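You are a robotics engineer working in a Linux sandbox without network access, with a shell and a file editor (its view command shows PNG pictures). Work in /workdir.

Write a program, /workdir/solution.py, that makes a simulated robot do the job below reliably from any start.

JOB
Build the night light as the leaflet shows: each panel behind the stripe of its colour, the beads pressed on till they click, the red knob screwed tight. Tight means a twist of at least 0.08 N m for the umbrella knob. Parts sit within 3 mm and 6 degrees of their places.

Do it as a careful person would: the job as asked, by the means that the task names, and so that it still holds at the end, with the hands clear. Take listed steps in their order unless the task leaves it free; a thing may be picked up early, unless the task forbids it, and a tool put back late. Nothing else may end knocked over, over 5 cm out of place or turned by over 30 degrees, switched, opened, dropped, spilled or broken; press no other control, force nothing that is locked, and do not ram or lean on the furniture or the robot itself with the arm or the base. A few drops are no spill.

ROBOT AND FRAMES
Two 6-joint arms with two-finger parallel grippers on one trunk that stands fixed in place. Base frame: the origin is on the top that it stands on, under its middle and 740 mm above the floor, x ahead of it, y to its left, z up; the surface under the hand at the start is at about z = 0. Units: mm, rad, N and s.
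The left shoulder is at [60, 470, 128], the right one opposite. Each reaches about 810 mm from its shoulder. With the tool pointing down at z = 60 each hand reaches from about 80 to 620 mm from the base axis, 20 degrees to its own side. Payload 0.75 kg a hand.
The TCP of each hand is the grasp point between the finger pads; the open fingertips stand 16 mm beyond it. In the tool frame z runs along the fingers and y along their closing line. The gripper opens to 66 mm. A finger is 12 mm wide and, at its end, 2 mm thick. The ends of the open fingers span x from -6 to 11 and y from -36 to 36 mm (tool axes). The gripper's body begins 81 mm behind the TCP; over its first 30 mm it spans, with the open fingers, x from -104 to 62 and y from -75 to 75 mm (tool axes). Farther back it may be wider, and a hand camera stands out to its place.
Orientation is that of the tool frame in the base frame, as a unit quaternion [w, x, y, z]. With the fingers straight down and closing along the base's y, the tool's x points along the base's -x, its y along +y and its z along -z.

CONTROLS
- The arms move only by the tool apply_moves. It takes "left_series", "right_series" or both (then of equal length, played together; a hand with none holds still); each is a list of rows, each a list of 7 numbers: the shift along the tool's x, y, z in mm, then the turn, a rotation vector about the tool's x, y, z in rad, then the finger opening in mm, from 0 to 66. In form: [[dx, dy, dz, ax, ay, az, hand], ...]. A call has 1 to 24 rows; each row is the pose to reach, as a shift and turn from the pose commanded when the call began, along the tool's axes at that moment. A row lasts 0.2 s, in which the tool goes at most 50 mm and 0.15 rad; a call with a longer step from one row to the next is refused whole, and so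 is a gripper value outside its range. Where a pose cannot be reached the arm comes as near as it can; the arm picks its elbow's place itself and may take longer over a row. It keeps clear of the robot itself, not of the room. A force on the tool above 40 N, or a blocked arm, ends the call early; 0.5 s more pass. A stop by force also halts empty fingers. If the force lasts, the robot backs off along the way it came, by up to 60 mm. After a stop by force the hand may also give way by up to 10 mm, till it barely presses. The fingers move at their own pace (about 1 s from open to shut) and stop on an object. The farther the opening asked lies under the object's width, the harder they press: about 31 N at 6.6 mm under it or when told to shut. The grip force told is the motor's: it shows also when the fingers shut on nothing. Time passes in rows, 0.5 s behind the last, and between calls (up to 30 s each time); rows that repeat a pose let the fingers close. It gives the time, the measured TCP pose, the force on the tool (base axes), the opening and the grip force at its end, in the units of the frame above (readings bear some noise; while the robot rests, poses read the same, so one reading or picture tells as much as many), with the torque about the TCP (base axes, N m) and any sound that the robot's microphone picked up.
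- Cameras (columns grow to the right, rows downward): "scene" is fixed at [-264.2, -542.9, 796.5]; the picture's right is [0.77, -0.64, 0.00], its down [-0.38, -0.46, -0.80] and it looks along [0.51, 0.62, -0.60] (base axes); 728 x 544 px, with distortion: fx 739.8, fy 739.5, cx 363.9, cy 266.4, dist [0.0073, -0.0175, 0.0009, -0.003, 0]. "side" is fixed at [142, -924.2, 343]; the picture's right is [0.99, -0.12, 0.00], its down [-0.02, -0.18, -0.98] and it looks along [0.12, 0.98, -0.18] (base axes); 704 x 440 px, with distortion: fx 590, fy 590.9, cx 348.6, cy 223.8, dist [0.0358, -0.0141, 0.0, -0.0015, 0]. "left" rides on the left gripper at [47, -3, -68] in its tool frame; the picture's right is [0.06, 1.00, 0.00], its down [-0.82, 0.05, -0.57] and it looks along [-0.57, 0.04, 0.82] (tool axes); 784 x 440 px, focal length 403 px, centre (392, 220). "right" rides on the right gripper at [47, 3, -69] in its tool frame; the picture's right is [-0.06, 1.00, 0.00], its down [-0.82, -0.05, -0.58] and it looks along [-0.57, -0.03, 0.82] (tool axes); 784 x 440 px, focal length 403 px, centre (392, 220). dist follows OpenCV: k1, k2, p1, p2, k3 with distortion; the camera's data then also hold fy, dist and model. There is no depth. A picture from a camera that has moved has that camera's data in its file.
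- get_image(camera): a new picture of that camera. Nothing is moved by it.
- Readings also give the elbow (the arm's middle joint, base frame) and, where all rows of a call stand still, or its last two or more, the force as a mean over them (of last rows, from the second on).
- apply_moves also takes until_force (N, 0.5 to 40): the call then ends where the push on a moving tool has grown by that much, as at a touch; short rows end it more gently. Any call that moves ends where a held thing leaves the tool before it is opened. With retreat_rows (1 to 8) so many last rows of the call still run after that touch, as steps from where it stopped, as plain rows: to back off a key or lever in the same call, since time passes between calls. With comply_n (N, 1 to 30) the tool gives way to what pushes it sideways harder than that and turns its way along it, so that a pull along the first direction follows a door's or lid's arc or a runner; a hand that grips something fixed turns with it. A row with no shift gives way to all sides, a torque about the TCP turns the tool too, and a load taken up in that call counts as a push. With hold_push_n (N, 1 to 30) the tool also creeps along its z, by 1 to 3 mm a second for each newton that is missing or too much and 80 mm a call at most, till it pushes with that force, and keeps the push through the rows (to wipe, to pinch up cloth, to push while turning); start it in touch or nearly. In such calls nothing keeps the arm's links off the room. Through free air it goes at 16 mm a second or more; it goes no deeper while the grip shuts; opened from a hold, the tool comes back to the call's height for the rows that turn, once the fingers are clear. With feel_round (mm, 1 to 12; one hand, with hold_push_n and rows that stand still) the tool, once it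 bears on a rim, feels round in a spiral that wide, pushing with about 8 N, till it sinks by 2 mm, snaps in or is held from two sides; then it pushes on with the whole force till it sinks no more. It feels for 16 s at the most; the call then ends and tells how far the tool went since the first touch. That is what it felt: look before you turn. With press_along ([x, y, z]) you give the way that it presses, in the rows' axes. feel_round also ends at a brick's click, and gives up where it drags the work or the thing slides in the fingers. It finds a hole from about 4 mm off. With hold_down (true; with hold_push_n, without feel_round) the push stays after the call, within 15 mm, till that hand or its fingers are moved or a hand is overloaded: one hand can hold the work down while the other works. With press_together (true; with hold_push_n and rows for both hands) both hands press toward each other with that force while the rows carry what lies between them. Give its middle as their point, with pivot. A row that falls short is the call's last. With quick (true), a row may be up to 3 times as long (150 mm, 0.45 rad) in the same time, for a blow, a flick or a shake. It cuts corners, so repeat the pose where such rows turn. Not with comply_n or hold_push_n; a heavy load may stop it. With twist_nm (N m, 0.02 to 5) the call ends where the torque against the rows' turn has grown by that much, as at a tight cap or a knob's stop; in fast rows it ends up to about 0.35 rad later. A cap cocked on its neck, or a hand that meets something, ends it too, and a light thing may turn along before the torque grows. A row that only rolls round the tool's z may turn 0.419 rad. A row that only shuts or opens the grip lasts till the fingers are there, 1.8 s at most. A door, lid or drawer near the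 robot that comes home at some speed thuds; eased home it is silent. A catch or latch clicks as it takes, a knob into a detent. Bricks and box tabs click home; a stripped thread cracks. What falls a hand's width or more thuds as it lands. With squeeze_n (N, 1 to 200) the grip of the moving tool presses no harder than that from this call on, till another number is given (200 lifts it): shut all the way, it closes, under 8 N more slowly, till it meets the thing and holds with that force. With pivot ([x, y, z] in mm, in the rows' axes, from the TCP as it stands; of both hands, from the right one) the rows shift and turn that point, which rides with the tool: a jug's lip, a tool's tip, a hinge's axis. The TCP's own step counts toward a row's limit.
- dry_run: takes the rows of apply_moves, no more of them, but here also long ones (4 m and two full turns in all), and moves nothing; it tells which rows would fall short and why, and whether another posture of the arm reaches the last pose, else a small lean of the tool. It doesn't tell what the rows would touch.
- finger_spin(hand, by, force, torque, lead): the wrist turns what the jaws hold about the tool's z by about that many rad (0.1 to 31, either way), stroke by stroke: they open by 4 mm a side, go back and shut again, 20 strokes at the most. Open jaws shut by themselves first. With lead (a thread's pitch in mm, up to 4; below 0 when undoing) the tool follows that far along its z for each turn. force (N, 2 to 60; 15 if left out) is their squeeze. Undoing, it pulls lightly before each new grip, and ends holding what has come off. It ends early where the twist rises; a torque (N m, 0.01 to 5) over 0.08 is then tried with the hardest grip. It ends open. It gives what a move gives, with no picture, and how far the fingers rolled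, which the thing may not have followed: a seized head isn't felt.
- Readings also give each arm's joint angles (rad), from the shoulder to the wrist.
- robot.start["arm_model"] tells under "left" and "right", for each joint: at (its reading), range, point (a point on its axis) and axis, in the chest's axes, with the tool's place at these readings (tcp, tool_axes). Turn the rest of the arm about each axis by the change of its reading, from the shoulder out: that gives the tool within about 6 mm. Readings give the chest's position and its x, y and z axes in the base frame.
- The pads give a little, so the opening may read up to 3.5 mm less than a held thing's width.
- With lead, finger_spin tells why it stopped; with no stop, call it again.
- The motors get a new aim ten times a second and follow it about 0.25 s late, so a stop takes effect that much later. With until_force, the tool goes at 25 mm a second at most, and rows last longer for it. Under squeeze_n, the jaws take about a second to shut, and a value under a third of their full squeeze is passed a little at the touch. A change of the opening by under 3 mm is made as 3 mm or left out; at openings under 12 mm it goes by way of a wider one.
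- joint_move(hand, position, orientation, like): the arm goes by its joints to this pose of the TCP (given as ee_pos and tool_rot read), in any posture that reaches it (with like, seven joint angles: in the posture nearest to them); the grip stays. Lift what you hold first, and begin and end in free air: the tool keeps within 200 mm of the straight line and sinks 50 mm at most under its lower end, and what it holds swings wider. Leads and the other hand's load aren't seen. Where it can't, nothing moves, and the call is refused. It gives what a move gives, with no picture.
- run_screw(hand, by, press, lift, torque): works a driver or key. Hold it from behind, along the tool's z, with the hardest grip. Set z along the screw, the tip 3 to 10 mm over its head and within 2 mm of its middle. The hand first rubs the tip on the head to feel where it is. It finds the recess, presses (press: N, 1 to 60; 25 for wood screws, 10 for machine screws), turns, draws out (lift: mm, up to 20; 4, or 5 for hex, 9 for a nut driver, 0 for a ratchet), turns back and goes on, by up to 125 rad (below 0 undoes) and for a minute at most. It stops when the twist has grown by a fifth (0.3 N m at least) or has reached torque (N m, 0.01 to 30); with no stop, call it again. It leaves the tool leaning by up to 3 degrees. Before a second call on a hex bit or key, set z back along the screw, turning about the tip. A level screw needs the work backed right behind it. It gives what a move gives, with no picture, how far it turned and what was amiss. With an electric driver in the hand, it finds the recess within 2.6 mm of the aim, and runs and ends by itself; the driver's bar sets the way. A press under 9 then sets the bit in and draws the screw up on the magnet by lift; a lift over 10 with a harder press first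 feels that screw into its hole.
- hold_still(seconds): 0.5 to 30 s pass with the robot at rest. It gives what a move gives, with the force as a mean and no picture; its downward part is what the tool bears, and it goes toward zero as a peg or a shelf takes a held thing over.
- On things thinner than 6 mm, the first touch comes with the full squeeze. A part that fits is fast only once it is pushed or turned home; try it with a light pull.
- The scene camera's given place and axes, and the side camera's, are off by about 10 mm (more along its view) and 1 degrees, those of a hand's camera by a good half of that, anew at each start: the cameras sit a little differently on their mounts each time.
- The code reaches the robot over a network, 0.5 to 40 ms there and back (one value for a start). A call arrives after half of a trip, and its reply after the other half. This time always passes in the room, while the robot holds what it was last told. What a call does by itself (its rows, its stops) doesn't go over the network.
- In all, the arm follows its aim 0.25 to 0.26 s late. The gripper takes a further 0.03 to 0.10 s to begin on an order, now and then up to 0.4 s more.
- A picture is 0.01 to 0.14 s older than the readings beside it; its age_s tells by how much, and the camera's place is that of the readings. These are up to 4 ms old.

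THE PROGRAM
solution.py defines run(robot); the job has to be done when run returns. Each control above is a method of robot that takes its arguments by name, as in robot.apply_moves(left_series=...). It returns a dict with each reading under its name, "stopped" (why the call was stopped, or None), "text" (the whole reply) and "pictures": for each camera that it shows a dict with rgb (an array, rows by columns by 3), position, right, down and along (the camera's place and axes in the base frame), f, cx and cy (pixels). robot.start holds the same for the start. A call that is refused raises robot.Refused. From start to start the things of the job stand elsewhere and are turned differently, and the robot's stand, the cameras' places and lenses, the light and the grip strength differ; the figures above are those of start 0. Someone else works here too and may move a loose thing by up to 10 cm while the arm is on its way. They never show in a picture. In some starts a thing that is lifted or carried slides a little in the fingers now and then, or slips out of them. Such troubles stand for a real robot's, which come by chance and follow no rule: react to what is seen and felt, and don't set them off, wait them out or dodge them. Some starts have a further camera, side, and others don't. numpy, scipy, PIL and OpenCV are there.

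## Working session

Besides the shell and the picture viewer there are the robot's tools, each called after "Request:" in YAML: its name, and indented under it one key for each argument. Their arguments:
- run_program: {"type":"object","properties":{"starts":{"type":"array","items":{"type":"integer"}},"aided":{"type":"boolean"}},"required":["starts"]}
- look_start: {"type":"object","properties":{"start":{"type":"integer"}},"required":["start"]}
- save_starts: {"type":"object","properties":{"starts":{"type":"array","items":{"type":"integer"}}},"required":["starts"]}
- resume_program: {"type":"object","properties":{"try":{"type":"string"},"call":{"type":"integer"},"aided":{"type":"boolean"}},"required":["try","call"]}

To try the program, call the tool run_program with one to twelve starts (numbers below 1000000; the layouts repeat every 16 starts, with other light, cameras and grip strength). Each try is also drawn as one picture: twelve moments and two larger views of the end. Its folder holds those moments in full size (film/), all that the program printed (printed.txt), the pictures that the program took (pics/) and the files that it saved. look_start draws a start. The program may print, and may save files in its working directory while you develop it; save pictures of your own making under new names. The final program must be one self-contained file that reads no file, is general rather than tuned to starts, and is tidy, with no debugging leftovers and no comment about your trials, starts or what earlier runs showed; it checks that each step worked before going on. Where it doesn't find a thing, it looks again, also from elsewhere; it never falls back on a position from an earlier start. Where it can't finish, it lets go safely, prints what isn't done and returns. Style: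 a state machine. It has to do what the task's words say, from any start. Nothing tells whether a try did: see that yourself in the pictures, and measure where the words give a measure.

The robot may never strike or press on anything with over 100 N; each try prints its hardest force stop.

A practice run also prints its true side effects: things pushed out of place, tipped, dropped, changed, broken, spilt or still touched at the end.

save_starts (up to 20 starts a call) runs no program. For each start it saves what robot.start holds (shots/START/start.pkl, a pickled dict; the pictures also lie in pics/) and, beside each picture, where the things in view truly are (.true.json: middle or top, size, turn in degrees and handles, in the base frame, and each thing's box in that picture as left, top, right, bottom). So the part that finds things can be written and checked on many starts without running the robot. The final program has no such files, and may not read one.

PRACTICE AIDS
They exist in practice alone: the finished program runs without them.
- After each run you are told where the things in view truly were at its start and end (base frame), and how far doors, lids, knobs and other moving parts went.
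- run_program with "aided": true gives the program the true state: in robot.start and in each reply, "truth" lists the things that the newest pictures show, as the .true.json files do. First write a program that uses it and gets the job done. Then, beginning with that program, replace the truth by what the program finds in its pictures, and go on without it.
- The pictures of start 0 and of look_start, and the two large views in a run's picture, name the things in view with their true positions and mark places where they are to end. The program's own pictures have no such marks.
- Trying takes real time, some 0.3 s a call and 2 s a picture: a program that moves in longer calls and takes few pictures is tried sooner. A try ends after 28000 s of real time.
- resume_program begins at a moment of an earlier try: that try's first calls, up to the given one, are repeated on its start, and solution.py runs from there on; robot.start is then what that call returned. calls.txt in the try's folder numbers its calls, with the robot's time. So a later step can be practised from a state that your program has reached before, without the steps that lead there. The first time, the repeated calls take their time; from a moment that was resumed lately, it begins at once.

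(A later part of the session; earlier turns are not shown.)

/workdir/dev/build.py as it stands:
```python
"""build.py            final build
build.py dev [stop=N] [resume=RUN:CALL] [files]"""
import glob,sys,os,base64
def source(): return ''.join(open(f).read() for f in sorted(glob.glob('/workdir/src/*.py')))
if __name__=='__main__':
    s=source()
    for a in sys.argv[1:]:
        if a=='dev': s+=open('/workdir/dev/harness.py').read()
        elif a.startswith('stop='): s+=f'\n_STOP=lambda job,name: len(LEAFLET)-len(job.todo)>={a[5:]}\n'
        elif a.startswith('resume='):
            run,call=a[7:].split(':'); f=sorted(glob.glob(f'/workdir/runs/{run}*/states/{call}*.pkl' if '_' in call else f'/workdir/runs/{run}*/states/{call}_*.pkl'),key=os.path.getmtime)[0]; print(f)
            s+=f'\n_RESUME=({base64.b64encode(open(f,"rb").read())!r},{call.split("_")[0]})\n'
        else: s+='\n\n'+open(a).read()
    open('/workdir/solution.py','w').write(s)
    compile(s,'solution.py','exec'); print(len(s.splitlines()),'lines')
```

```bash
cd /workdir; cat src/30_vision.py src/35_colour.py src/37_finder.py
```

```text
# ------------------------------------------------------------------ vision

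def camera_pose(picture):
    axes = np.array([picture['right'], picture['down'], picture['along']], float).T
    u, _, v = np.linalg.svd(axes)
    return pose(picture['position'], u @ v)


class View:
    """A picture, where it was taken from, and the bodies of the hand that were in front."""

    def __init__(self, picture, camera=None, hand=None, blockers=()):
        self.image = cv2.GaussianBlur(np.asarray(picture['rgb'], np.float32), (0, 0), 0.6)
        self.size = np.array(self.image.shape[1::-1])
        self.focal = picture['f']
        self.centre = np.array([picture['cx'], picture['cy']]) - 0.5
        self.told = camera_pose(picture)
        self.camera = self.told if camera is None else camera
        self.hand, self.blockers = hand, list(blockers)
        self.usable = np.ones(self.image.shape[:2], bool)

    def seen_from(self, frame):
        """The same picture with its poses given in another frame."""
        view, back = copy.copy(self), inv(frame)
        view.camera, view.hand = back @ self.camera, back @ self.hand
        view.blockers = [Body(shape, back @ place) for shape, place in self.blockers]
        return view

    def pixels(self, local):
        return local[..., :2] / np.maximum(local[..., 2:], 1e-3) * self.focal + self.centre

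    def project(self, points):
        return self.pixels(carry(inv(self.camera), points))

    def on_level(self, pixels, z):
        """Where the rays through these pixels meet the level z."""
        flat = (np.asarray(pixels, float) - self.centre) / self.focal
        rays = np.concatenate([flat, np.ones_like(flat[..., :1])], -1) @ self.camera[:3, :3].T
        return self.camera[:3, 3] + rays * (z - self.camera[2, 3]) / rays[..., 2:]

    def inside(self, pixels, margin=3):
        return ((pixels > margin) & (pixels < self.size - 1 - margin)).all(-1)

    def sees(self, points, others=()):
        """Which points are in the picture and not behind the hand or the other bodies."""
        pixels = self.project(points)
        seen = self.inside(pixels)
        seen[seen] = self.usable[tuple(pixels[seen].round().astype(int).T[::-1])]
        for shape, frame in [*self.blockers, *others]:
            back = inv(frame)
            seen[seen] = ~shape.hides(carry(back, self.camera[:3, 3]), carry(back, points[seen]), 0.6)
        return seen

    @staticmethod
    def sample(image, pixels, how=cv2.INTER_LINEAR):
        pixels = np.asarray(pixels, np.float32)
        return cv2.remap(image, pixels[..., 0], pixels[..., 1], how, borderMode=cv2.BORDER_REPLICATE)

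    def colours(self):
        """Masks of the parts' colours, and as 'clear' of what the hand does not hide."""
        width, height = self.size
        flat = (grid(np.arange(2, height, 4), np.arange(2, width, 4))[:, ::-1] - self.centre) / self.focal
        clear = self.sees(carry(self.camera, np.c_[flat, np.ones(len(flat))] * 300))
        clear = cv2.resize(clear.reshape(height // 4, -1).astype(np.uint8), (width, height))
        masks = {**colour_masks(self), 'clear': 1}
        return {name: (mask * clear).astype(np.uint8) * 255 for name, mask in masks.items()}


Edges = collections.namedtuple('Edges', 'points normals tones')
Fit = collections.namedtuple('Fit', 'pose share count information')


def visible_edges(view, shape, frame, others=()):
    """The edge samples that should show, with their normals in the picture, pointing in."""
    to_camera = inv(view.camera) @ frame
    eye = inv(to_camera)[:3, 3]
    rows = shape.edges
    sight = unit(eye - rows[:, :3])
    one, two = (sight * rows[:, 6:9]).sum(1), (sight * rows[:, 9:12]).sum(1)
    outline = (one > 0) != (two > 0)
    wanted = outline | ((np.minimum(one, two) > 0.08) & (rows[:, 18] != Shape.SMOOTH))
    wanted &= norm(np.cross(sight, rows[:, 3:6])) > 0.15
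    rows, outline = rows[wanted], outline[wanted]
    shown = view.sees(carry(frame, rows[:, :3]), others) & ~shape.hides(eye, rows[:, :3], -0.03)
    rows, outline = rows[shown], outline[shown]
    pixels = view.pixels(carry(to_camera, rows[:, :3]))
    along = unit(view.pixels(carry(to_camera, rows[:, :3] + 0.1 * rows[:, 3:6])) - pixels)
    outward = view.pixels(carry(to_camera, rows[:, :3] + 0.1 * rows[:, 12:15])) - pixels
    normals = along[:, ::-1] * [-1, 1]
    normals[(normals * outward).sum(1) > 0] *= -1
    toned = outline | (rows[:, 18] == Shape.MARK)
    return Edges(rows[:, :3], normals, rows[:, 15:18] * toned[:, None])


def contrast(outer, inner, tones):
    """How strong each edge is for its brightness; zero where the colour changes the wrong way."""
    change = np.log((np.maximum(inner, 0) + 20) / (np.maximum(outer, 0) + 20))
    return norm(change) * ((change * tones).sum(-1) >= 0.15 * norm(change) * norm(tones))


def match_edges(view, edges, to_camera, reach):
    """For each sample the place of the best edge within reach pixels, and whether one is."""
    pixels = view.pixels(carry(to_camera, edges.points))
    steps = span(reach + 1.5, 0.5)
    line = pixels[:, None] + steps[:, None] * edges.normals[:, None]
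    along = (edges.normals[:, ::-1] * [-1, 1])[:, None]
    colours = sum(view.sample(view.image, line + k * along, cv2.INTER_CUBIC) for k in (-1, 0, 1)) / 3
    strength = norm(colours[:, 4:] - colours[:, :-4])
    before, peak, after = strength[:, :-2], strength[:, 1:-1], strength[:, 2:]
    steps = steps[3:-3]
    clear = contrast(colours[:, 1:-5], colours[:, 5:-1], edges.tones[:, None])
    clear *= (peak >= after) & (peak > before) & (peak > 5) & (clear > 0.05)
    worth = np.sqrt(clear) * np.exp(-0.75 * (steps / reach) ** 2)
    best = np.arange(len(worth)), worth.argmax(1)
    bend = before[best] - 2 * peak[best] + after[best] - 1e-9
    offset = steps[best[1]] + 0.5 * np.clip(0.5 * (before[best] - after[best]) / bend, -1, 1)
    return pixels + offset[:, None] * edges.normals, worth[best] > 0


def misfit(view, to_camera, points, normals, targets):
    """The samples' distances from their edges, and how a twist of the thing changes them."""
    local = carry(to_camera, points)
    errors = ((targets - view.pixels(local)) * normals).sum(1)
    slope = np.c_[normals, -(normals * local[:, :2]).sum(1) / local[:, 2]] * view.focal / local[:, 2:]
    slope = slope @ to_camera[:3, :3]
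    return errors, np.c_[slope, np.cross(points, slope)]


def fit(views, shape, start, spread, others=(), reaches=(4, 2.5, 1.5, 1.5), about=None):
    """Move a shape from start till its edges lie on those of the pictures.

    spread says how far it may be off (mm, rad) along and about the axes of the frame about,
    which are its own unless given.
    """
    scale = (np.eye(6) if about is None else adjoint(inv(about) @ start)) / np.maximum(spread, 1e-4)[:, None]
    stiffness = scale.T @ scale
    frame = start
    for reach in reaches:
        found, count = [], 0
        for view in views:
            edges = visible_edges(view, shape, frame, others)
            count += len(edges.points)
            if len(edges.points):
                targets, hit = match_edges(view, edges, inv(view.camera) @ frame, reach)
                found.append((view, edges.points[hit], edges.normals[hit], targets[hit]))
        if not found:
            return Fit(start, 0.0, 0, stiffness)
        for _ in range(3):
            parts = [misfit(view, inv(view.camera) @ frame, *rest) for view, *rest in found]
            errors, slopes = (np.concatenate(column) for column in zip(*parts))
            weights = 1.5 / (1 + (errors / max(0.7, reach / 2)) ** 2) ** 2
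            information = slopes.T @ (slopes * weights[:, None]) + stiffness
            pull = slopes.T @ (weights * errors) - stiffness @ untwist(inv(start) @ frame)
            frame = frame @ twist(np.linalg.solve(information, pull))
    return Fit(frame, (np.abs(errors) < 0.8).sum() / count, count, information)


def search(views, shape, start, twists, blur, others=(), about=None, faint=0.25):
    """Of the poses that the twists lead to, the one whose edges the pictures bear out best."""
    about = start if about is None else about
    turns = Rotation.from_rotvec(twists[:, 3:]).as_matrix()
    worth, shown = np.zeros(len(twists)), np.full(len(twists), 10.0)
    for view in views:
        edges = visible_edges(view, shape, start, others)
        some = slice(None, None, len(edges.points) // 250 + 1)
        points, normals, tones = (column[some] for column in edges)
        if not len(points):
            continue
        soft = np.log(cv2.GaussianBlur(view.image, (0, 0), blur) + 20)
        to_camera, points = inv(view.camera) @ about, carry(inv(about) @ start, points)
        for first in range(0, len(twists), 2000):
            lot = slice(first, first + 2000)
            moved = points @ turns[lot].transpose(0, 2, 1) + twists[lot, None, :3]
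            pixels = view.pixels(carry(to_camera, moved)).astype(np.float32)
            step = (normals * blur).astype(np.float32)
            change = view.sample(soft, pixels + step) - view.sample(soft, pixels - step)
            strength = np.sqrt(np.einsum('ijk,ijk->ij', change, change))
            inside = view.inside(pixels)
            strength *= (np.einsum('ijk,jk->ij', change, tones) >= 0.15 * strength * norm(tones)) & inside
            worth[lot] += (strength / (strength + faint)).sum(1)
            shown[lot] += inside.sum(1)
    worth = worth / shown - 1e-6 * norm(twists)
    return about @ twist(twists[worth.argmax()]) @ inv(about) @ start


def twist_grid(**reaches):
    """Twists on a grid; x, y, z shift and rx, ry, rz turn, each given as (reach, step)."""
    return grid(*[span(*reaches.get(name, (0, 1))) for name in ('x', 'y', 'z', 'rx', 'ry', 'rz')])


# ------------------------------------------------------------ finding things

# Each colour's hue and hue tolerance (degrees) and its range of saturation.
HUES = {'wood': (33, 11, 0.16, 0.68), 'timber': (31, 10, 0.33, 0.8), 'flame': (44, 12, 0.14, 0.6),
        'yellow': (50, 12, 0.58, 1), 'green': (108, 32, 0.33, 1), 'teal': (174, 16, 0.4, 1), 'blue': (218, 20, 0.42, 1),
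        'pink': (335, 16, 0.2, 0.8), 'red': (0, 10, 0.48, 1), 'pale': (0, 181, -1, 0.14)}


def colour_masks(view):
    """Which pixels have which colour, judged against the grey of the table."""
    some = view.image[::6, ::6].reshape(-1, 3)
    plain = some[(some.max(1) > 60) & (np.ptp(some, axis=1) < 0.25 * some.max(1))]
    grey = np.median(plain, 0) if len(plain) > 50 else np.full(3, 150.0)
    hue, saturation, value = cv2.split(cv2.cvtColor((view.image / grey).astype(np.float32), cv2.COLOR_RGB2HSV))
    masks = {name: (np.abs(wrap(hue - centre, 360)) < width) & (low < saturation) & (saturation <= high)
             & (value > 0.14) for name, (centre, width, low, high) in HUES.items()}
    masks['wood'] &= value > 0.55
    masks['timber'] &= value > 0.3
    masks['pale'] &= value > 0.85
    return masks


def mask_dark_fingers(view):
    """Before the camera's seat is known, the fingers are told by their colour."""
    dark = (view.image.max(2) < 55) & (np.ptp(view.image, axis=2) < 13)
    square = np.ones((9, 9), np.uint8)
    view.usable = cv2.dilate(cv2.morphologyEx(dark.astype(np.uint8), cv2.MORPH_OPEN, square), square) == 0
    view.blockers = []
    return view


def spot_plate(view):
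    """A rough pose of the base from the colours of its stripes."""
    masks = colour_masks(view)
    spots = dict(zip(STRIPES, four_times(grid([53], span(24, 8), [0]))))
    spots['wood'] = np.vstack(four_times(grid([32], [-20, 0, 20], [0])))
    wood = np.argwhere(masks['wood'][::3, ::3])[:, ::-1] * 3
    places = np.unique((view.on_level(wood, PLATE_TOP) / 5).round(), axis=0) * 5
    places = places[norm(places - view.camera[:3, 3]) < 600]
    if not len(places):
        return np.eye(4)
    yaws = np.arange(48) * np.pi / 24
    worth = np.zeros((len(yaws), len(places)))
    for name, points in spots.items():
        mask = cv2.GaussianBlur(cv2.dilate(masks[name].astype(np.float32), np.ones((7, 7))), (0, 0), 2)
        for row, yaw in zip(worth, yaws):
            row += view.sample(mask, view.project(places[:, None] + points @ rot(Z * yaw).T)).mean(1) / len(spots)
    turn, place = np.unravel_index(worth.argmax(), worth.shape)
    return upright((*places[place, :2], PLATE_TOP), yaws[turn])


def sight_plate(view, guess, reach):
    """Fit the base in one picture whose camera pose is only roughly known."""
    start = search([view], PLATE, guess, twist_grid(x=(reach, 1.5), y=(reach, 1.5)), 3)
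    return fit([view], PLATE, start, np.r_[30, 30, 30, 0.1, 0.1, 0.1], reaches=(12, 8, 5, 3, 2, 1.5))


def vote(views, signs, places, yaw=0.0):
    """For each place, how well the pictures that show it agree with a kind's colours."""
    votes, voters = np.zeros(len(places)), np.full(len(places), 0.3)
    for view, first in itertools.product(views, range(0, len(places), 20000)):
        lot = slice(first, first + 20000)
        worth, shown = 1.0, True
        for points, colour, wanted in signs:
            pixels = view.project(places[lot, None] + points @ rot(Z * yaw).T)
            clear = view.sample(view.colours['clear'], pixels).mean(1)
            share = view.sample(view.colours[colour], pixels).mean(1) / (clear + 1)
            worth = worth * (share if wanted else 1 - share)
            shown = shown & (clear > 128) if wanted else shown
        votes[lot] += worth * shown
        voters[lot] += shown
    return votes / voters


def candidates(views, kind, places):
    """Rough poses at which the pictures show a kind's colours, the likeliest first."""
    places = np.c_[places, np.full(len(places), kind.rest)]
    points, colour, _ = kind.signs[0]
    places = places[vote(views, [(ring(4, points[:, 2].mean(), 3), colour, True)], places) > 0.08]
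    if not len(places):
        return
    yaws = np.arange(0, kind.period - 0.01, 10 * DEG) if kind.radius > 30 else [0.0]
    worth = np.array([vote(views, kind.signs, places, yaw) for yaw in yaws])
    while worth.max() > 0.22:
        turn, place = np.unravel_index(worth.argmax(), worth.shape)
        yield upright(places[place], yaws[turn]), worth.max()
        worth[:, norm(places - places[place]) < max(kind.radius, 15)] = 0


def nearest_views(views, shape, frame, count):
    """The pictures that show a thing best."""
    points = carry(frame, shape.corners[::len(shape.corners) // 20 + 1])
    worth = [view.sees(points).mean() ** 2 / norm(view.camera[:3, 3] - frame[:3, 3]) for view in views]
    return [views[k] for k in np.argsort(worth)[::-1][:count] if worth[k] > 0]


def locate(views, kind, guess, reach, others=(), known=False, rise=0.0):
    """Fit a standing part within reach mm of the guess, and rise mm of its height; its turn may be known or not."""
    views = nearest_views(views, kind.shape, guess, 6)
    if not views:
        return Fit(guess, 0.0, 0, np.zeros((6, 6)))
    pixel = min(norm(view.camera[:3, 3] - guess[:3, 3]) / view.focal for view in views)
    large = kind.radius > 30
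    count = int(kind.period / min(10 * pixel / kind.radius, 15 * DEG) + 0.99)
    turns = [0.0] if known or large or not count else np.arange(count) * kind.period / count
    twists = twist_grid(x=(reach, 1.2), y=(reach, 1.2), z=(rise, 1.2), rz=((0.06 if known else 0.18) * large, 0.03))
    spread = np.r_[3, 3, 1, 0.006, 0.006, 0.15 * bool(kind.period)]
    fits = []
    for turn in turns:
        start = search(views, kind.shape, guess @ pose(turn=Z * turn), twists, max(1.0, 0.8 / pixel), others)
        fits.append(fit(views, kind.shape, start, spread, others, reaches=(5, 3, 2, 1.5, 1.5)))
    return max(fits, key=lambda found: found.share)


def locate_over(view, kind, seat, others):
    """Fit a part that should be in its seat, but may be stuck above it."""
    turn = 0.02 * bool(kind.period)
    seated = fit([view], kind.shape, seat, [1, 1, 0.8, 0.005, 0.005, turn], others, (8, 4, 2.5, 1.5))
    start = search([view], kind.shape, shifted(seat, Z * 7), twist_grid(x=(3, 1), y=(3, 1), z=(9, 1)), 1.5, others)
    free = fit([view], kind.shape, start, [2, 2, 2, 0.03, 0.03, 2 * turn], others, (5, 3, 2, 1.5))
    return free if free.share > seated.share + 0.1 else seated


def locate_held(view, shape, held, others):
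    """Fit a part between the pads, all in the hand's frame: as it was, or swayed, or slid along its axis and turned."""
    axes = pose(PADS[:3, 3], rot(Y * np.arctan2(-held[0, 2], -held[2, 2])))
    options = [(fit([view], shape, held, [0.05, 0.3, 0.05, 0.008, 0.001, 0.008], others, (2.5, 1.5), PADS), 0),
               (fit([view], shape, held, [0.05, 1, 0.15, 0.03, 0.002, 0.03], others, (12, 8, 4, 2.5, 1.5), PADS), 0.04)]
    for slide, turn in ((0, 0), (4, 0.06), (8, 0.16), (14, 0.4)):
        if max(found.share for found, _ in options) < 0.9:
            start = search([view], shape, held, twist_grid(z=(slide, 0.4), ry=(turn, 0.01)), 1.5, others, axes, 0.12)
            found = fit([view], shape, start, [0.3, 1, 0.5, 0.03, 0.02, 0.03], others, (6, 4, 2.5, 1.5), axes)
            change = untwist(inv(axes) @ found.pose @ inv(held) @ axes)
            options.append((found, 0.08 + 0.008 * norm(change[:3]) + 0.4 * abs(change[4])))
    return max(options, key=lambda option: option[0].share - option[1])[0]
```

```bash
cd /workdir; cat src/10_geometry.py src/20_shapes.py src/25_parts.py
```

```text
"""Builds the night light with the left arm: light, posts, panels, roof, beads and knob, in the leaflet's order.

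The arm's readings are some degrees off, so the program first calibrates arm and hand camera on views of the
night light's base. Parts are then found by colour and placed by fitting their edges in the hand camera's
pictures: on the table, between the fingers, and in their seats. The state machine is the class Job, at the end.
Lengths are in mm and angles in rad; a pose is a 4 x 4 matrix in the base frame unless said otherwise.
"""
import collections
import contextlib
import copy
import dataclasses
import functools
import heapq
import itertools
import re

import cv2
import numpy as np
from scipy.spatial import ConvexHull
from scipy.spatial.transform import Rotation

# ---------------------------------------------------------------- geometry

X, Y, Z = np.eye(3)
DEG = np.pi / 180
QUARTER = np.pi / 2


def rot(vector):
    return cv2.Rodrigues(np.asarray(vector, float))[0]


def pose(place=(0, 0, 0), turn=(0, 0, 0)):
    """A 4 x 4 pose from a place and a rotation vector or matrix."""
    result = np.eye(4)
    result[:3, :3] = turn if np.ndim(turn) == 2 else rot(turn)
    result[:3, 3] = place
    return result


def upright(place, yaw=0.0):
    return pose(place, Z * yaw)


def inv(frame):
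    return pose(-frame[:3, :3].T @ frame[:3, 3], frame[:3, :3].T)


def carry(frame, points):
    return np.asarray(points, float) @ frame[:3, :3].T + frame[:3, 3]


def twist(six):
    return pose(six[:3], six[3:])


def untwist(frame):
    return np.r_[frame[:3, 3], Rotation.from_matrix(frame[:3, :3]).as_rotvec()]


def adjoint(frame):
    """Turns a small twist along the frame's axes into one along the axes it is given in."""
    turn = frame[:3, :3]
    return np.block([[turn, np.cross(np.eye(3), frame[:3, 3]) @ turn], [0 * turn, turn]])


def shifted(frame, by):
    return pose(by) @ frame


def stretch(one, other):
    """How far apart two poses of the hand are, with turns counted at its edge."""
    turn = np.arccos(np.clip((np.trace(one[:3, :3].T @ other[:3, :3]) - 1) / 2, -1, 1))
    return np.hypot(norm(one[:3, 3] - other[:3, 3]), 80 * turn)


def yaw_of(frame):
    return np.arctan2(frame[1, 0], frame[0, 0])


def lean_of(frame):
    return np.arccos(np.clip(frame[2, 2], -1, 1))


def wrap(angle, period=2 * np.pi):
    return (angle + period / 2) % period - period / 2


def norm(vector):
    return np.linalg.norm(vector, axis=-1)


def unit(vector):
    return vector / (norm(vector)[..., None] + 1e-12)


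def grid(*axes):
    return np.stack(np.meshgrid(*axes, indexing='ij'), -1).reshape(-1, len(axes))


def span(reach, step):
    return np.arange(-round(reach / step), round(reach / step) + 1) * float(step)


def hand_pose(place, yaw=0.0, tilt=(0, 0, 0)):
    """Fingers down, camera looking toward yaw, then tilted about the base's axes."""
    return pose(place, rot(tilt) @ rot(Z * yaw) @ np.diag([-1.0, 1.0, -1.0]))


# ------------------------------------------------------------------ shapes

def box(low, high):
    return grid(*zip(low, high))


def ring(radius, z, sides=32, centre=(0, 0), phase=0.0):
    angles = phase + np.arange(sides) * 2 * np.pi / sides
    return np.c_[centre[0] + radius * np.cos(angles), centre[1] + radius * np.sin(angles),
                 np.full(sides, float(z))]


def turned(*profile, sides=32, phase=0.0):
    """The corners of a turned body from (radius, height) pairs."""
    return np.vstack([ring(radius, z, sides, phase=phase) for radius, z in profile])


def rectangle(x0, y0, x1, y1, z):
    return np.array([(x0, y0, z), (x1, y0, z), (x1, y1, z), (x0, y1, z)], float)


def four_times(corners):
    return [carry(upright((0, 0, 0), k * QUARTER), corners) for k in range(4)]


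class Shape:
    """A rigid thing: convex solids that hide what is behind them, and edges to look for.

    An edge sample is a row of: place, direction, the normals of its two faces, the way out
    of the thing, the colour change on going in, and its kind.
    """

    SMOOTH, CREASE, MARK = range(3)

    def __init__(self, tone=(0, 0, 0)):
        self.tone = tone
        self.hulls, self.solids, self.corners = [], [], np.zeros((0, 3))
        self.edges = np.zeros((0, 19))

    def line(self, start, end, faces, out, tone, kind, step=None):
        """Add samples along a straight edge."""
        start, end = np.asarray(start, float), np.asarray(end, float)
        length = norm(end - start)
        trim = min(0.7 + length / 80, length / 2)
        count = int((length - 2 * trim) / (step or 0.35 * np.sqrt(length))) + 1
        stops = np.linspace(trim, length - trim, count) if count > 1 else np.array([length / 2])
        way = (end - start) / length
        rest = np.r_[way, faces[0], faces[1], out, unit(np.asarray(tone, float)), kind]
        rows = np.c_[start + stops[:, None] * way, np.tile(rest, (count, 1))]
        self.edges = np.vstack([self.edges, rows])
        return self

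    def mark(self, corners, tone, step=None):
        """The outline, anticlockwise, of a patch or hole in a face that looks up."""
        for start, end in zip(corners, np.roll(corners, -1, 0)):
            self.line(start, end, (Z, Z), unit(np.cross(end - start, Z)), tone, self.MARK, step)
        return self

    def band(self, corners, tone):
        """A line, anticlockwise, round an upright wall; tone is the colour change on going up."""
        for start, end in zip(corners, np.roll(corners, -1, 0)):
            out = unit(np.cross(end - start, Z))
            self.line(start, end, (out, out), -Z, tone, self.MARK)
        return self

    def solid(self, corners, edges=True, tone=None, crease=50 * DEG):
        """Add the convex solid with these corners."""
        hull = ConvexHull(corners)
        planes = hull.equations
        self.hulls.append(planes[np.unique(planes.round(5), axis=0, return_index=True)[1]])
        self.solids.append(corners[hull.vertices])
        self.corners = np.vstack(self.solids)
        for face, (tips, others) in enumerate(zip(hull.simplices, hull.neighbors)):
            for k, other in enumerate(others):
                one, two = planes[face, :3], planes[other, :3]
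                if edges and other > face and one @ two < 0.99999:
                    kind = self.CREASE if one @ two < np.cos(crease) else self.SMOOTH
                    self.line(*corners[np.delete(tips, k)], (one, two), unit(one + two),
                              self.tone if tone is None else tone, kind)
        return self

    def done(self):
        """Drop the edges along which two solids join."""
        touching = sum(depth_in(hull, self.edges[:, :3]) > -0.05 for hull in self.hulls)
        self.edges = self.edges[touching < 2]
        return self

    def hides(self, eye, points, grown=0.0):
        """Which of the points lie behind the shape as seen from eye (all in its frame)."""
        hidden = np.zeros(len(points), bool)
        rays = points - eye
        short = 1 - 0.4 / norm(rays)
        for hull in self.hulls:
            rate = rays @ hull[:, :3].T
            rate[np.abs(rate) < 1e-9] = 1e-9
            cut = (grown - hull[:, :3] @ eye - hull[:, 3]) / rate
            enter = np.where(rate < 0, cut, 0).max(1)
            leave = np.where(rate > 0, cut, 1).min(1)
            hidden |= enter < np.minimum(leave, short)
        return hidden

    def skin(self):
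        """Points all over its surface."""
        low, high = self.corners.min(0) - 3, self.corners.max(0) + 4
        points, found = grid(*map(np.arange, low, high, [5] * 3)), [self.corners]
        for hull in self.hulls:
            heights = points @ hull[:, :3].T + hull[:, 3]
            near = np.abs(heights.max(1)) < 3
            found.append(points[near] - hull[heights[near].argmax(1), :3] * heights[near].max(1)[:, None])
        points = np.vstack(found)
        return points[np.max([depth_in(hull, points) for hull in self.hulls], 0) > -0.2]


def depth_in(hull, points):
    return -(points @ hull[:, :3].T + hull[:, 3]).max(1)


Body = collections.namedtuple('Body', 'shape pose')


def joined(bodies):
    """Several bodies as one shape."""
    whole = Shape()
    for shape, frame in bodies:
        rows = shape.edges.copy()
        rows[:, :15] = (rows[:, :15].reshape(-1, 3) @ frame[:3, :3].T).reshape(-1, 15)
        rows[:, :3] += frame[:3, 3]
        whole.edges = np.vstack([whole.edges, rows])
        whole.hulls += [hull @ inv(frame) for hull in shape.hulls]
    return whole


# ------------------------------------------------------------------- parts

WOOD = np.array([220, 175, 120.0])
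DARKER, LIGHTER = (-1, -1, -1), (1, 1, 1)
STRIPES = {'blue': (60, 100, 200), 'green': (80, 165, 70), 'yellow': (228, 200, 60), 'pink': (235, 150, 185)}
PLATE_TOP, POCKET_DEPTH = 18.0, 12.0
CORNER = 42.0
POST_TOP, PIN_TOP = 90.0, 107.0
ROOF_THICKNESS, BOSS_TOP, STUD_TOP, PITCH = 6.0, 21.0, 30.0, 1.0


def make_plate():
    """The base; its frame is on the top face, with x toward the blue stripe."""
    shape = Shape()
    for k, colour in enumerate(STRIPES.values()):
        turn = upright((0, 0, 0), k * QUARTER)
        shape.line(*carry(turn, [(60, -52, -0.9), (60, 52, -0.9)]), (Z, Z), turn[:3, 0], LIGHTER, Shape.MARK, 3)
        shape.mark(carry(turn, rectangle(49, -28, 57, 28, 0.15)), np.log(colour / WOOD), 2)
        shape.mark(carry(turn, rectangle(35.8, 35.8, 48.2, 48.2, -1)), DARKER, 2)
    return shape.mark(ring(20.65, 0, 48), DARKER)


def make_post():
    """Its frame is on the shoulder above the tenon."""
    shape = Shape()
    rib = np.vstack([box((2.43, 2.43, 0), (9.12, 9.12, 89.07)), rectangle(3.37, 3.37, 8.18, 8.18, POST_TOP)])
    for corners in four_times(rib):
        shape.solid(corners, crease=30 * DEG)
    shape.solid(box((-4.3, -4.3, 0), (4.3, 4.3, 89)))
    shape.solid(turned((3.05, 89), (3.05, 104), (1.4, PIN_TOP + 0.1), sides=20))
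    return shape.solid(np.vstack([box((-6, -6, -11), (6, 6, 0)), rectangle(-5, -5, 5, 5, -12)])).done()


def make_panel():
    """Seen edge on, only its short edges tell how it hangs; so they count several times."""
    foot = rectangle(-33.45, -2.05, 33.45, 2.05, 0)
    shape = Shape().solid(np.vstack([box((-36.45, -2.05, 3), (36.45, 2.05, 89)), foot]))
    shape.edges = np.repeat(shape.edges, np.where(np.abs(shape.edges[:, 4]) > 0.9, 5, 1), 0)
    return shape


def make_light():
    shape = Shape().solid(turned((17, 0), (19, 2), (19, 26.4), (17, 28.4)))
    return shape.solid(turned((5.5, 28.4), (6.4, 33), (3, 41)), tone=(0.6, 0.4, -1)).done()


def make_roof():
    shape = Shape().solid(np.vstack([ring(6.5, z, centre=corner) for corner in grid([-53.5, 53.5], [-53.5, 53.5])
                                     for z in (0, ROOF_THICKNESS)]))
    for corner in grid([-CORNER, CORNER], [-CORNER, CORNER]):
        shape.mark(ring(3.75, ROOF_THICKNESS, 16, corner), DARKER)
    shape.solid(turned((12, ROOF_THICKNESS), (12, BOSS_TOP - 1), (11, BOSS_TOP)))
    shape.solid(turned((2.9, BOSS_TOP), (2.9, 29), (1.8, STUD_TOP), sides=16), tone=(-1, 0, 1)).done()
    return shape.band(ring(12.05, ROOF_THICKNESS + 0.05), DARKER).band(ring(12, BOSS_TOP - 1.05), LIGHTER)


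def make_bead():
    shape = Shape((-1, 0.2, 0.2)).solid(turned((7.95, 0), (7.95, 12.4), (7.63, 14), (4.1, 17.45)))
    return shape.mark(ring(4.1, 17.45, 16), (0, 0, 0))


def make_knob():
    """Its frame has the corners of the umbrella on its axes."""
    canopy = turned((23.6, 8.7), (22.6, 17), (16.45, 24.3), (6.2, 28.4), sides=8)
    shape = Shape((1, -0.5, -0.5)).solid(canopy, crease=25 * DEG).solid(turned((10, 0), (10, 8.7)))
    return shape.solid(turned((1.6, 28.4), (1.6, 34.5), sides=12), tone=(0, 0, 0)).done()


PLATE = make_plate()


def block(half_x, half_y, low, high):
    return Shape().solid(box((-half_x, -half_y, low), (half_x, half_y, high)), False)


JIG = block(73, 73, -18, -9).solid(box((-60, -60, -9), (60, 60, -1.8)), False)
POST_RACK, PANEL_RACK = block(26, 26, -16, -0.7), block(49, 22, -3, 9)
TRUNK = Shape().solid(turned((55, 0), (55, 110)), False).solid(turned((32, 110), (32, 600)), False)
ARM_FOOT = Shape().solid(turned((105, 0), (105, 14)), False).solid(turned((65, 14), (65, 170)), False)


@dataclasses.dataclass(eq=False)
class Kind:
    """A kind of part, and how it is found, held and fitted."""

    name: str
    shape: Shape
    signs: list             # points at which it shows a colour, or must not show it
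    width: float            # between the fingers
    pinch: tuple            # where the pads take it
    entry: float            # how far above its seat it first meets it
    leeway: float = 0.8     # how far off to the side it may then be
    perch: float = 0.0      # how far above its seat it stays till it is pressed or screwed home
    level: float = 0.0      # the height of its seat over the base
    period: float = 0.0     # the turn after which it looks the same; 0 if it is round
    flats: tuple = ()       # the turns of the hand that put the pads on faces; any if empty
    tilt: float = 0.0       # how far the hand may lean in taking it
    rest: float = 0.0       # the height of its frame where it waits
    rack: Shape = None      # the piece of rack that it waits in

    @property
    def radius(self):
        return norm(self.shape.corners[:, :2]).max()

    @property
    def top(self):
        return self.shape.corners[:, 2].max()


POST = Kind('post', make_post(),
            [(np.vstack([ring(6, 88, 4), ring(4, 70, 4), [(0, 0, 98)]]), 'timber', True),
             (np.vstack([ring(5, 20, 4), ring(5, 45, 4)]), 'timber', True),
             (np.vstack([ring(20, 100, 8), ring(6, 122, 3)]), 'wood', False)],
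            width=18, pinch=(0, 0, 50), entry=12, period=QUARTER, flats=np.arange(4) * QUARTER,
            rest=16, rack=POST_RACK)
PANELS = [Kind(f'{colour} panel', make_panel(),
               [(grid(span(30, 15), [0], [68, 76, 84]), colour, True), (grid([-43, 43], [0], [84]), colour, False),
                (grid(span(30, 30), [0], [99]), colour, False)],
               width=4, pinch=(-16, 0, 70), entry=POST_TOP, period=np.pi, flats=(0, np.pi),
               rest=3, rack=PANEL_RACK) for colour in STRIPES]
LIGHT = Kind('light', make_light(), [(ring(2.5, 34, 4), 'flame', True), (ring(14, 27, 8), 'pale', True)],
             width=38, pinch=(0, 0, 21), entry=POCKET_DEPTH, leeway=1.3, level=-POCKET_DEPTH, tilt=20 * DEG)
ROOF = Kind('roof', make_roof(),
            [(np.vstack(four_times(grid([53], [-53, -25, 0, 25], [6]))), 'wood', True), (ring(25, 6, 8), 'wood', True),
             (np.vstack(four_times(grid([70], [-45, 0, 45], [0]))), 'wood', False)],
            width=24, pinch=(0, 0, 15), entry=PIN_TOP - POST_TOP, leeway=1.2,
            level=POST_TOP, period=QUARTER, tilt=50 * DEG)
BEAD = Kind('bead', make_bead(), [(ring(4, 9, 6), 'teal', True), (ring(19, 9, 8), 'teal', False)],
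            width=16, pinch=(0, 0, 12), entry=PIN_TOP - POST_TOP - ROOF_THICKNESS, leeway=1.1, perch=1.3,
            level=POST_TOP + ROOF_THICKNESS, tilt=40 * DEG)
KNOB = Kind('knob', make_knob(), [(ring(16, 18, 8), 'red', True), (ring(34, 18, 8), 'red', False)],
            width=43, pinch=(-3.5, 0, 13), entry=STUD_TOP - BOSS_TOP, leeway=1.0, perch=5.6,
            level=POST_TOP + BOSS_TOP, period=np.pi / 4, flats=(np.arange(8) + 0.5) * np.pi / 4, tilt=40 * DEG)

OPEN = 66.0
PADS = pose((3.5, 0, 9))
TIPS = pose((3.7, 0, 14.75))
CAMERA_PLACE = np.array([47.0, -3.0, -69.0])


def make_finger(side):
    """One finger in the tool's frame, with the jaws shut."""
    flip = np.array([1.0, side, 1.0])
    shape = Shape()
    shape.solid(flip * np.vstack([rectangle(-1.3, 0, 8.8, 1.7, 14.75), rectangle(-17.6, 4.4, 17.3, 21.5, -30)]), False)
    shape.solid(flip * np.vstack([rectangle(-17.6, 4.4, 17.3, 21.5, -30), rectangle(-26, 5, 20, 27, -37),
                                  rectangle(-31, 6, 29, 28, -49), rectangle(-27, 6, 30, 28, -81)]), False)
    for start, end, out in (((8.76, -0.07, 14.75), (-1.33, -0.07, 14.75), -Y),
                            ((8.58, 1.72, 14.75), (14.41, 14.98, -15), X + Y),
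                            ((-1.33, -0.07, 14.75), (-17.57, 4.42, -30), -X - Y)):
        eye = unit(CAMERA_PLACE)
        shape.line(flip * start, flip * end, (eye, eye), unit(flip * out), DARKER, Shape.MARK, 1.5)
    return shape


FINGERS = {side: make_finger(side) for side in (-1, 1)}
PALM = np.vstack([grid(np.linspace(-104, 62, 30), span(75, 5), [-81]), grid(np.linspace(35, 70, 8), span(20, 5), [-55]),
                  turned((45, -120), (45, -160), (45, -200), sides=24)])


def fingers_at(hand, gap):
    return [Body(shape, hand @ pose(Y * side * gap / 2)) for side, shape in FINGERS.items()]


def finger_outline(gap):
    """The edges of both fingers that the hand's camera sees."""
    shape = Shape()
    for finger, frame in fingers_at(np.eye(4), gap):
        shape.edges = np.vstack([shape.edges, finger.edges + np.r_[frame[:3, 3], np.zeros(16)]])
    return shape
```

```bash
cd /workdir/dev; cat S.py show.py harness.py brief.sh sum.sh | head -250; grep -n "fit#18[0-9]\|fit#19[0-9]" ../runs/028_start79/printed.txt | head -30
```

```text
import sys; sys.path.insert(0,'/workdir/dev')
import build as _b
open('/tmp/_sol.py','w').write(_b.source())
exec(compile(_b.source(),'/tmp/_sol.py','exec'))
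import pickle,glob,json,time
np.set_printoptions(precision=2,suppress=True,linewidth=200)
def qpose(r,side='left'):
    q=r[side+'_tool_rot']; return pose(r[side+'_ee_pos'],Rotation.from_quat([q[1],q[2],q[3],q[0]]).as_matrix())
def overlay(view,bodies,scale=2,crop=None,gamma=.8,others=()):
    im=(255*(np.clip(view.image,0,255)/255.)**gamma).astype('u1')
    x0=y0=0
    if crop is not None:
        x0,y0,x1,y1=[int(v) for v in crop]; p=600; im=cv2.copyMakeBorder(im,p,p,p,p,cv2.BORDER_CONSTANT)[max(y0+p,0):y1+p,max(x0+p,0):x1+p]
    im=cv2.resize(im,None,fx=scale,fy=scale,interpolation=cv2.INTER_CUBIC)
    for sh,fr,*o in bodies:
        e=visible_edges(view,sh,fr,o[0] if o else others)
        if not len(e.points): continue
        tc=inv(view.camera)@fr; px=view.pixels(carry(tc,e.points)); t,hit=match_edges(view,e,tc,1.5); good=hit&(norm(t-px)<.8)
        for u,g in zip(px,good):
            c=((u-[x0,y0]+.5)*scale-.5); cv2.circle(im,(int(c[0]*16),int(c[1]*16)),16 if scale>2 else 12,(0,255,0) if g else (255,0,255),-1,cv2.LINE_AA,4)
    return im
def crop_at(view,p,half=60):
    u=view.project(np.asarray(p,float)); return (int(u[0])-half,int(u[1])-half,int(u[0])+half,int(u[1])+half)
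def sheet(ims,cols,out='/workdir/v/a.png'):
    h=max(i.shape[0] for i in ims); w=max(i.shape[1] for i in ims)
    ims=[cv2.copyMakeBorder(i,0,h-i.shape[0],0,w-i.shape[1],cv2.BORDER_CONSTANT) for i in ims]
    while len(ims)%cols: ims.append(ims[0]*0)
    cv2.imwrite(out,np.vstack([np.hstack(ims[i:i+cols]) for i in range(0,len(ims),cols)])[...,::-1])
def unshave(d,gap=66):
    v=View(dict(rgb=d['rgb'],f=403.4,cx=392,cy=220,position=[0,0,0],right=X,down=Y,along=Z),d['camera'],d['hand'],fingers_at(d['hand'],d.get('gap',gap)))
    v.image=d['rgb'].astype('f4'); return v
PAL=dict(dark=(40,40,40),wood=(200,150,90),yellow=(255,255,0),green=(0,200,0),teal=(0,255,255),blue=(0,0,255),pink=(255,100,220),red=(255,0,0),white=(255,255,255))
def maskpic(v):
    m=colour_masks(v); im=np.full(v.image.shape,120,'u1')
    for k in PAL: im[m[k]>.5]=PAL[k]
    return im
def rundir(d): return sorted(glob.glob(f'/workdir/runs/{d}*'))[0]
def load_rec(d):
    d=rundir(d); f=open(f'{d}/rec.pkl','rb'); R=[]
    while True:
        try: R.append(pickle.load(f))
        except EOFError: break
    G=[r for n,k,r in R if n=='get_image' and not isinstance(r,tuple)]
    F=sorted([x for x in glob.glob(d+'/pics/*.png') if '/000_' not in x],key=lambda x:int(x.split('/')[-1].split('_')[0]))
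    if G and any(p['rgb'] is None for p in G[0]['pictures'].values()):
        for r,x in zip(G,F[-len(G):]):
            for p in r['pictures'].values(): p['file']=x
    return R
def pic_of(r):
    p=list(r['pictures'].values())[0]
    return p if p['rgb'] is not None else {**p,'rgb':cv2.imread(p['file'])[...,::-1].copy()}
KINDS={k.name:k for k in (POST,*PANELS,LIGHT,ROOF,BEAD,KNOB)}
SHARED=[PLATE, JIG, TRUNK, ARM_FOOT] + [x for k in (POST, *PANELS, LIGHT, ROOF, BEAD, KNOB) for x in (k, k.shape, k.rack) if x is not None]
class Run:
    def __init__(s,d):
        s.R=load_rec(d); s.F=pickle.load(open(rundir(d)+'/fits.pkl','rb')); s.n0=int(open(rundir(d)+'/trace.txt').readline().split()[1])
    def fits(s,n): return [f for f in s.F if f['n']==n]
    def view(s,n):
        F=s.fits(n); p=pic_of(s.R[n-s.n0][2])
        if not F: return View(p)
        f=F[-1]; return View(p,f['camera'],f['hand'],fingers_at(f['hand'],f['gap']))
def shape_of(f): return PLATE if f['name'] in ('plate','other') else KINDS[f['name']].shape
def others_of(f): return [Body(SHARED[i],p) for i,p in f['others']]
def prose(r): return ' | '.join(l for l in r['text'].splitlines() if not l.startswith(('left_', 'right_', 'chest', 'time_s','left joints','right joints')))
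class ReplayEnd(BaseException): pass
class Replay:
    class Refused(Exception): pass
    def __init__(s,d,stop=None): s.R=load_rec(d); s.start=s.R[0][2]; s.n=0; s.stop=stop
    def __getattr__(s,name):
        def call(**kw):
            s.n+=1
            if s.n>=len(s.R) or (s.stop and s.n>s.stop): raise ReplayEnd('end')
            n,k,r=s.R[s.n]
            if n!=name: raise ReplayEnd(f'diverged at {s.n}: {n} vs {name}')
            if isinstance(r,tuple): raise s.Refused(r[1])
            if n=='get_image': r={**r,'pictures':{c:pic_of(r) for c in r['pictures']}}
            return r
        return call
from scipy.spatial import cKDTree
def parfit(make,p,groups,free=None,iters=4):
    """groups: list of [views,pose,spread,others]; fits shape params and poses"""
    p=dict(p); free=free or list(p)
    for it in range(iters):
        sh=make(**p); alts=[make(**{**p,k:p[k]+.05}) for k in free]; n=len(free); H=np.eye(n)*1.; g=np.zeros(n); tot=[]
        for G in groups:
            f=fit(G[0],sh,G[1],G[2],G[3],reaches=(4,2.5,2) if it<2 else (2,1.5)); G[1]=f.pose; A=[];r=[]
            for v in G[0]:
                e=visible_edges(v,sh,f.pose,G[3])
                if not len(e.points): continue
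                tc=inv(v.camera)@f.pose; tg,hit=match_edges(v,e,tc,4 if it<2 else 2); P,N,tg=e.points[hit],e.normals[hit],tg[hit]
                if not len(P): continue
                err,Jp=misfit(v,tc,P,N,tg); D=sh.edges[cKDTree(sh.edges[:,:3]).query(P)[1],3:6]; cols=[]
                for a in alts:
                    key=lambda P,D:np.c_[P,3*np.abs(D)]
                    d=a.edges[cKDTree(key(a.edges[:,:3],a.edges[:,3:6])).query(key(P,D))[1],:3]-P; d-=D*(d*D).sum(1)[:,None]; d[norm(d)>.2]=0
                    cols.append((Jp[:,:3]*d).sum(1)/.05)
                A.append(np.c_[np.array(cols).T,Jp]); r.append(err)
            A=np.vstack(A); r=np.concatenate(r); w=1/(1+(r/(1.5 if it<2 else .7))**2)**2; M=A.T@(A*w[:,None]); b=A.T@(w*r); Pi=np.linalg.inv(M[n:,n:]+np.diag(1/np.maximum(G[2],1e-6)**2))
            H+=M[:n,:n]-M[:n,n:]@Pi@M[n:,:n]; g+=b[:n]-M[:n,n:]@Pi@b[n:]; tot.append(round(f.share,2))
        x=np.linalg.solve(H,g)
        for k,d in zip(free,x): p[k]+=d
    sd=np.sqrt(np.diag(np.linalg.inv(H))); print({k:f'{p[k]:.2f}+-{s:.2f}' for k,s in zip(free,sd)},tot); return p
def truth(st):
    T={}
    for f in glob.glob(f'/workdir/shots/{st%16}/pics/*.true.json'):
        for t in json.load(open(f))['things']: T[(t['name'],tuple(t['centre']))]=t
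    return list(T.values())
def load_state(run,name,robot=None):
    """the job as it was at a state of a run"""
    G=globals(); 
    if '_load' not in G:
        src=open('/workdir/dev/harness.py').read(); exec(src[src.index('_SHARED ='):src.index('_FITS = []')].replace('_pk.','pickle.'),G)
    f=sorted(glob.glob(rundir(run)+f'/states/{name}*.pkl'),key=__import__('os').path.getmtime)[0]
    return _load(open(f,'rb').read(),robot)[0]
# show.py RUN n n ... [c=x0,y0,x1,y1] [s=scale] [raw] [cols=N]
from S import *
r=Run(sys.argv[1]); A=sys.argv[2:]; o=dict(a.split('=') for a in A if '=' in a); crop=[int(x) for x in o['c'].split(',')] if 'c' in o else None; ims=[]
for n in [int(a) for a in A if a.isdigit()]:
    v=r.view(n); last={}
    for f in r.fits(n): last[(f['name'],tuple((f['pose'][:2,3]/25).round()))]=f
    B=[(shape_of(f),v.hand@inv(f['hand'])@f['pose'],[Body(b.shape,v.hand@inv(f['hand'])@b.pose) for b in others_of(f)]) for f in last.values() ]
    for bodies in ([[]] if 'raw' in A else [[],B] if 'both' in A else [B]):
        im=overlay(v,bodies,float(o.get('s',1)),crop,float(o.get('g',.7))); cv2.putText(im,str(n),(4,18),0,.6,(255,255,0),2); ims.append(im)
sheet(ims,int(o.get('cols',min(len(ims),max(1,1600//ims[0].shape[1])))))


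# ======================= development harness =======================
import pickle as _pk, os as _os, time as _tm, zlib as _zl, base64 as _b64, sys as _sys, traceback as _tb
np.set_printoptions(precision=2, suppress=True, linewidth=200)
_RESUME = None
_STOP = None
_LOG = []
def note(*a):
    line = ' '.join(str(x) for x in a); _LOG.append(line)
    with open('trace.txt', 'a') as f: f.write(line + '\n')
_print = print
def print(*a): note('  >>', *a); _print(*a)
class Rec:
    def __init__(s, robot):
        s._r = robot; s.start = robot.start; s.Refused = robot.Refused; s.n = 0
        s.f = open('rec.pkl', 'wb'); s._put(('start', {}, robot.start))
    def _put(s, item):
        _pk.dump(item, s.f); s.f.flush()
    def __getattr__(s, name):
        fn = getattr(s._r, name)
        def call(**kw):
            s.n += 1
            try: r = fn(**kw)
            except s.Refused as e:
                s._put((name, kw, ('refused', str(e)))); note('REFUSED', s.n, e); raise
            if name == 'get_image': s._put((name, kw, {**r, 'pictures': {c: {**p, 'rgb': None} for c, p in r['pictures'].items()}}))
            else:
                s._put((name, kw, r)); p = prose(r)
                if r['stopped'] or p or name not in ('apply_moves', 'joint_move') or len(kw) > 1 and name == 'apply_moves': note('  !!', s.n, name, r['stopped'], p)
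            return r
        return call
def prose(r): return ' | '.join(l for l in r['text'].splitlines() if not l.startswith(('left_', 'right_', 'chest', 'time_s', 'left joints', 'right joints')))
def six(t): return (np.r_[t[:3], t[3:] / DEG]).round(2)
def _name(shape):
    for k in (POST, *PANELS, LIGHT, ROOF, BEAD, KNOB):
        if k.shape is shape: return k.name
    return 'plate' if shape is PLATE else 'other'
_SHARED = [PLATE, JIG, TRUNK, ARM_FOOT] + [x for k in (POST, *PANELS, LIGHT, ROOF, BEAD, KNOB) for x in (k, k.shape, k.rack) if x is not None]
_CLASSES = {c.__name__: c for c in (Job, Arm, Bench, Part, Chain, Calibration, Friction, Body, Fit)}
def _dump(job, state, robot):
    import io
    class P(_pk.Pickler):
        def persistent_id(s, o):
            if o is robot: return ('robot',)
            if isinstance(o, View): return ('none',)
            if isinstance(o, type) and o.__name__ in _CLASSES: return ('class', o.__name__)
            if isinstance(o, dict) and 'text' in o and 'stopped' in o and 'pictures' in o: return ('reply', {k: v for k, v in o.items() if k != 'pictures'})
            for i, x in enumerate(_SHARED):
                if o is x: return ('shared', i)
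        def reducer_override(s, o):
            if type(o) in (Body, Fit): return type(o), tuple(o)
            return NotImplemented
    b = io.BytesIO(); P(b, 2).dump((job, state)); return b.getvalue()
def _load(data, robot):
    import io
    class U(_pk.Unpickler):
        def persistent_load(s, p): return {'robot': lambda: robot, 'none': lambda: None, 'class': lambda: _CLASSES[p[1]], 'reply': lambda: p[1], 'shared': lambda: _SHARED[p[1]]}[p[0]]()
    return U(io.BytesIO(data)).load()
_FITS = []
def _instrument(robot, job):
    global fit
    plain = fit; look = Arm.look; follow = Arm.follow
    def fit(views, shape, start, spread, others=(), *a, **k):
        f = plain(views, shape, start, spread, others, *a, **k)
        if getattr(views[-1], 'n', None) and job.bench and _sys._getframe(2).f_code.co_name != 'discover':
            v = views[-1]; about = v.hand @ PADS if _sys._getframe(1).f_code.co_name in ('locate_held', 'sway') else start
            note(f'    fit#{v.n} {_sys._getframe(1).f_code.co_name} {_name(shape)} v{len(views)} s{f.share:.2f} n{f.count}', six(untwist(inv(about) @ f.pose @ inv(start) @ about)))
            _FITS.append(dict(n=v.n, name=_name(shape), start=start, pose=f.pose, camera=v.camera, hand=v.hand, gap=job.arm.gap, others=[(_SHARED.index(b.shape), b.pose) for b in others if any(b.shape is x for x in _SHARED)]))
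        return f
    def look2(s):
        v = look(s); v.n = robot.n; return v
    def follow2(s, *paths, **k):
        r = follow(s, *paths, **k)
        if job.bench:
            goal = paths[-1][-1]; e = np.r_[s.hand[:3, 3] - goal[:3, 3], untwist(s.hand @ inv(goal))[3:]]
            f = _sys._getframe(1)
            while f.f_code.co_name == 'move': f = f.f_back
            who = f.f_code.co_name
            note(f'  move#{robot.n} {who}{k.get("push") or ""} x{sum(map(len, paths))} to', goal[:3, 3].round(1), 'err', six(e), 'F', s.reading('contact_force'), 'gap', s.gap, *(('off', job.off_seat()) if job.held is not None and who not in ('take', 'get_clear') else ()))
        return r
    Arm.look = look2; Arm.follow = follow2
def run(robot):
    robot = Rec(robot); t0 = _tm.time()
    if _RESUME:
        job, name, robot.n = *_load(_b64.b64decode(_RESUME[0]), robot), _RESUME[1]; state = getattr(job, name); job.__dict__.setdefault('shunned', []); job.__dict__.setdefault('steps', 0)
        for k, v in Job.__dict__.get('_defaults', {}).items(): job.__dict__.setdefault(k, v)
    else: job = Job(robot); state = job.start
    _instrument(robot, job); _os.makedirs('states', exist_ok=True)
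    try:
        while state:
            note(f'== {robot.n} t={job.arm.reply["time_s"]:.0f} real={_tm.time()-t0:.0f} {state.__name__}', *((job.kind.name, job.todo[0][1]) if job.todo else ()))
            open(f'states/{robot.n}_{state.__name__}.pkl', 'wb').write(_dump(job, state.__name__, robot))
            if _STOP and _STOP(job, state.__name__): break
            was = state.__name__
            state = job.step(state) if hasattr(job, 'step') else state()
            if was == 'start' and job.bench:
                note('plate', job.bench.plate[:3, 3], yaw_of(job.bench.plate) / DEG, [(p.kind.name, None if p.pose is None else p.pose[:2, 3].round().tolist()) for p in job.bench.parts])
    except Exception:
        note(_tb.format_exc()); print(_tb.format_exc()[-600:])
    _pk.dump(_FITS, open('fits.pkl', 'wb'))
    print('left', len(job.todo), 'calls', robot.n, 'sim', job.arm.reply['time_s'], 'real', round(_tm.time() - t0))
#!/bin/bash
# brief.sh run from to : trace between calls, without in-hand fits that changed nothing
awk -v a=$2 -v b=$3 '/^== /{n=$2} n>=a && n<b{print}' /workdir/runs/$1*/trace.txt | grep -v -e 'fit#[0-9]* sway' | cut -c1-${4:-175}
#!/bin/bash
for r in /workdir/runs/$1*; do echo $(basename $r) $(grep -E "^== " $r/trace.txt | awk '{if(p=="approach"&&$5!="take"||p=="insert"&&$5=="line_up"||$5=="seek"||$5=="set_down"||p=="press"&&$5=="inspect")printf "%s:%s:%s>%s ",$2,$6,p,$5; if($5=="screw")n++; p=$5}END{print "spins",n}'); done
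```

```bash
cd /workdir/dev; python3 show.py 028_start79 187 193 both
```

```text
(no output)
```

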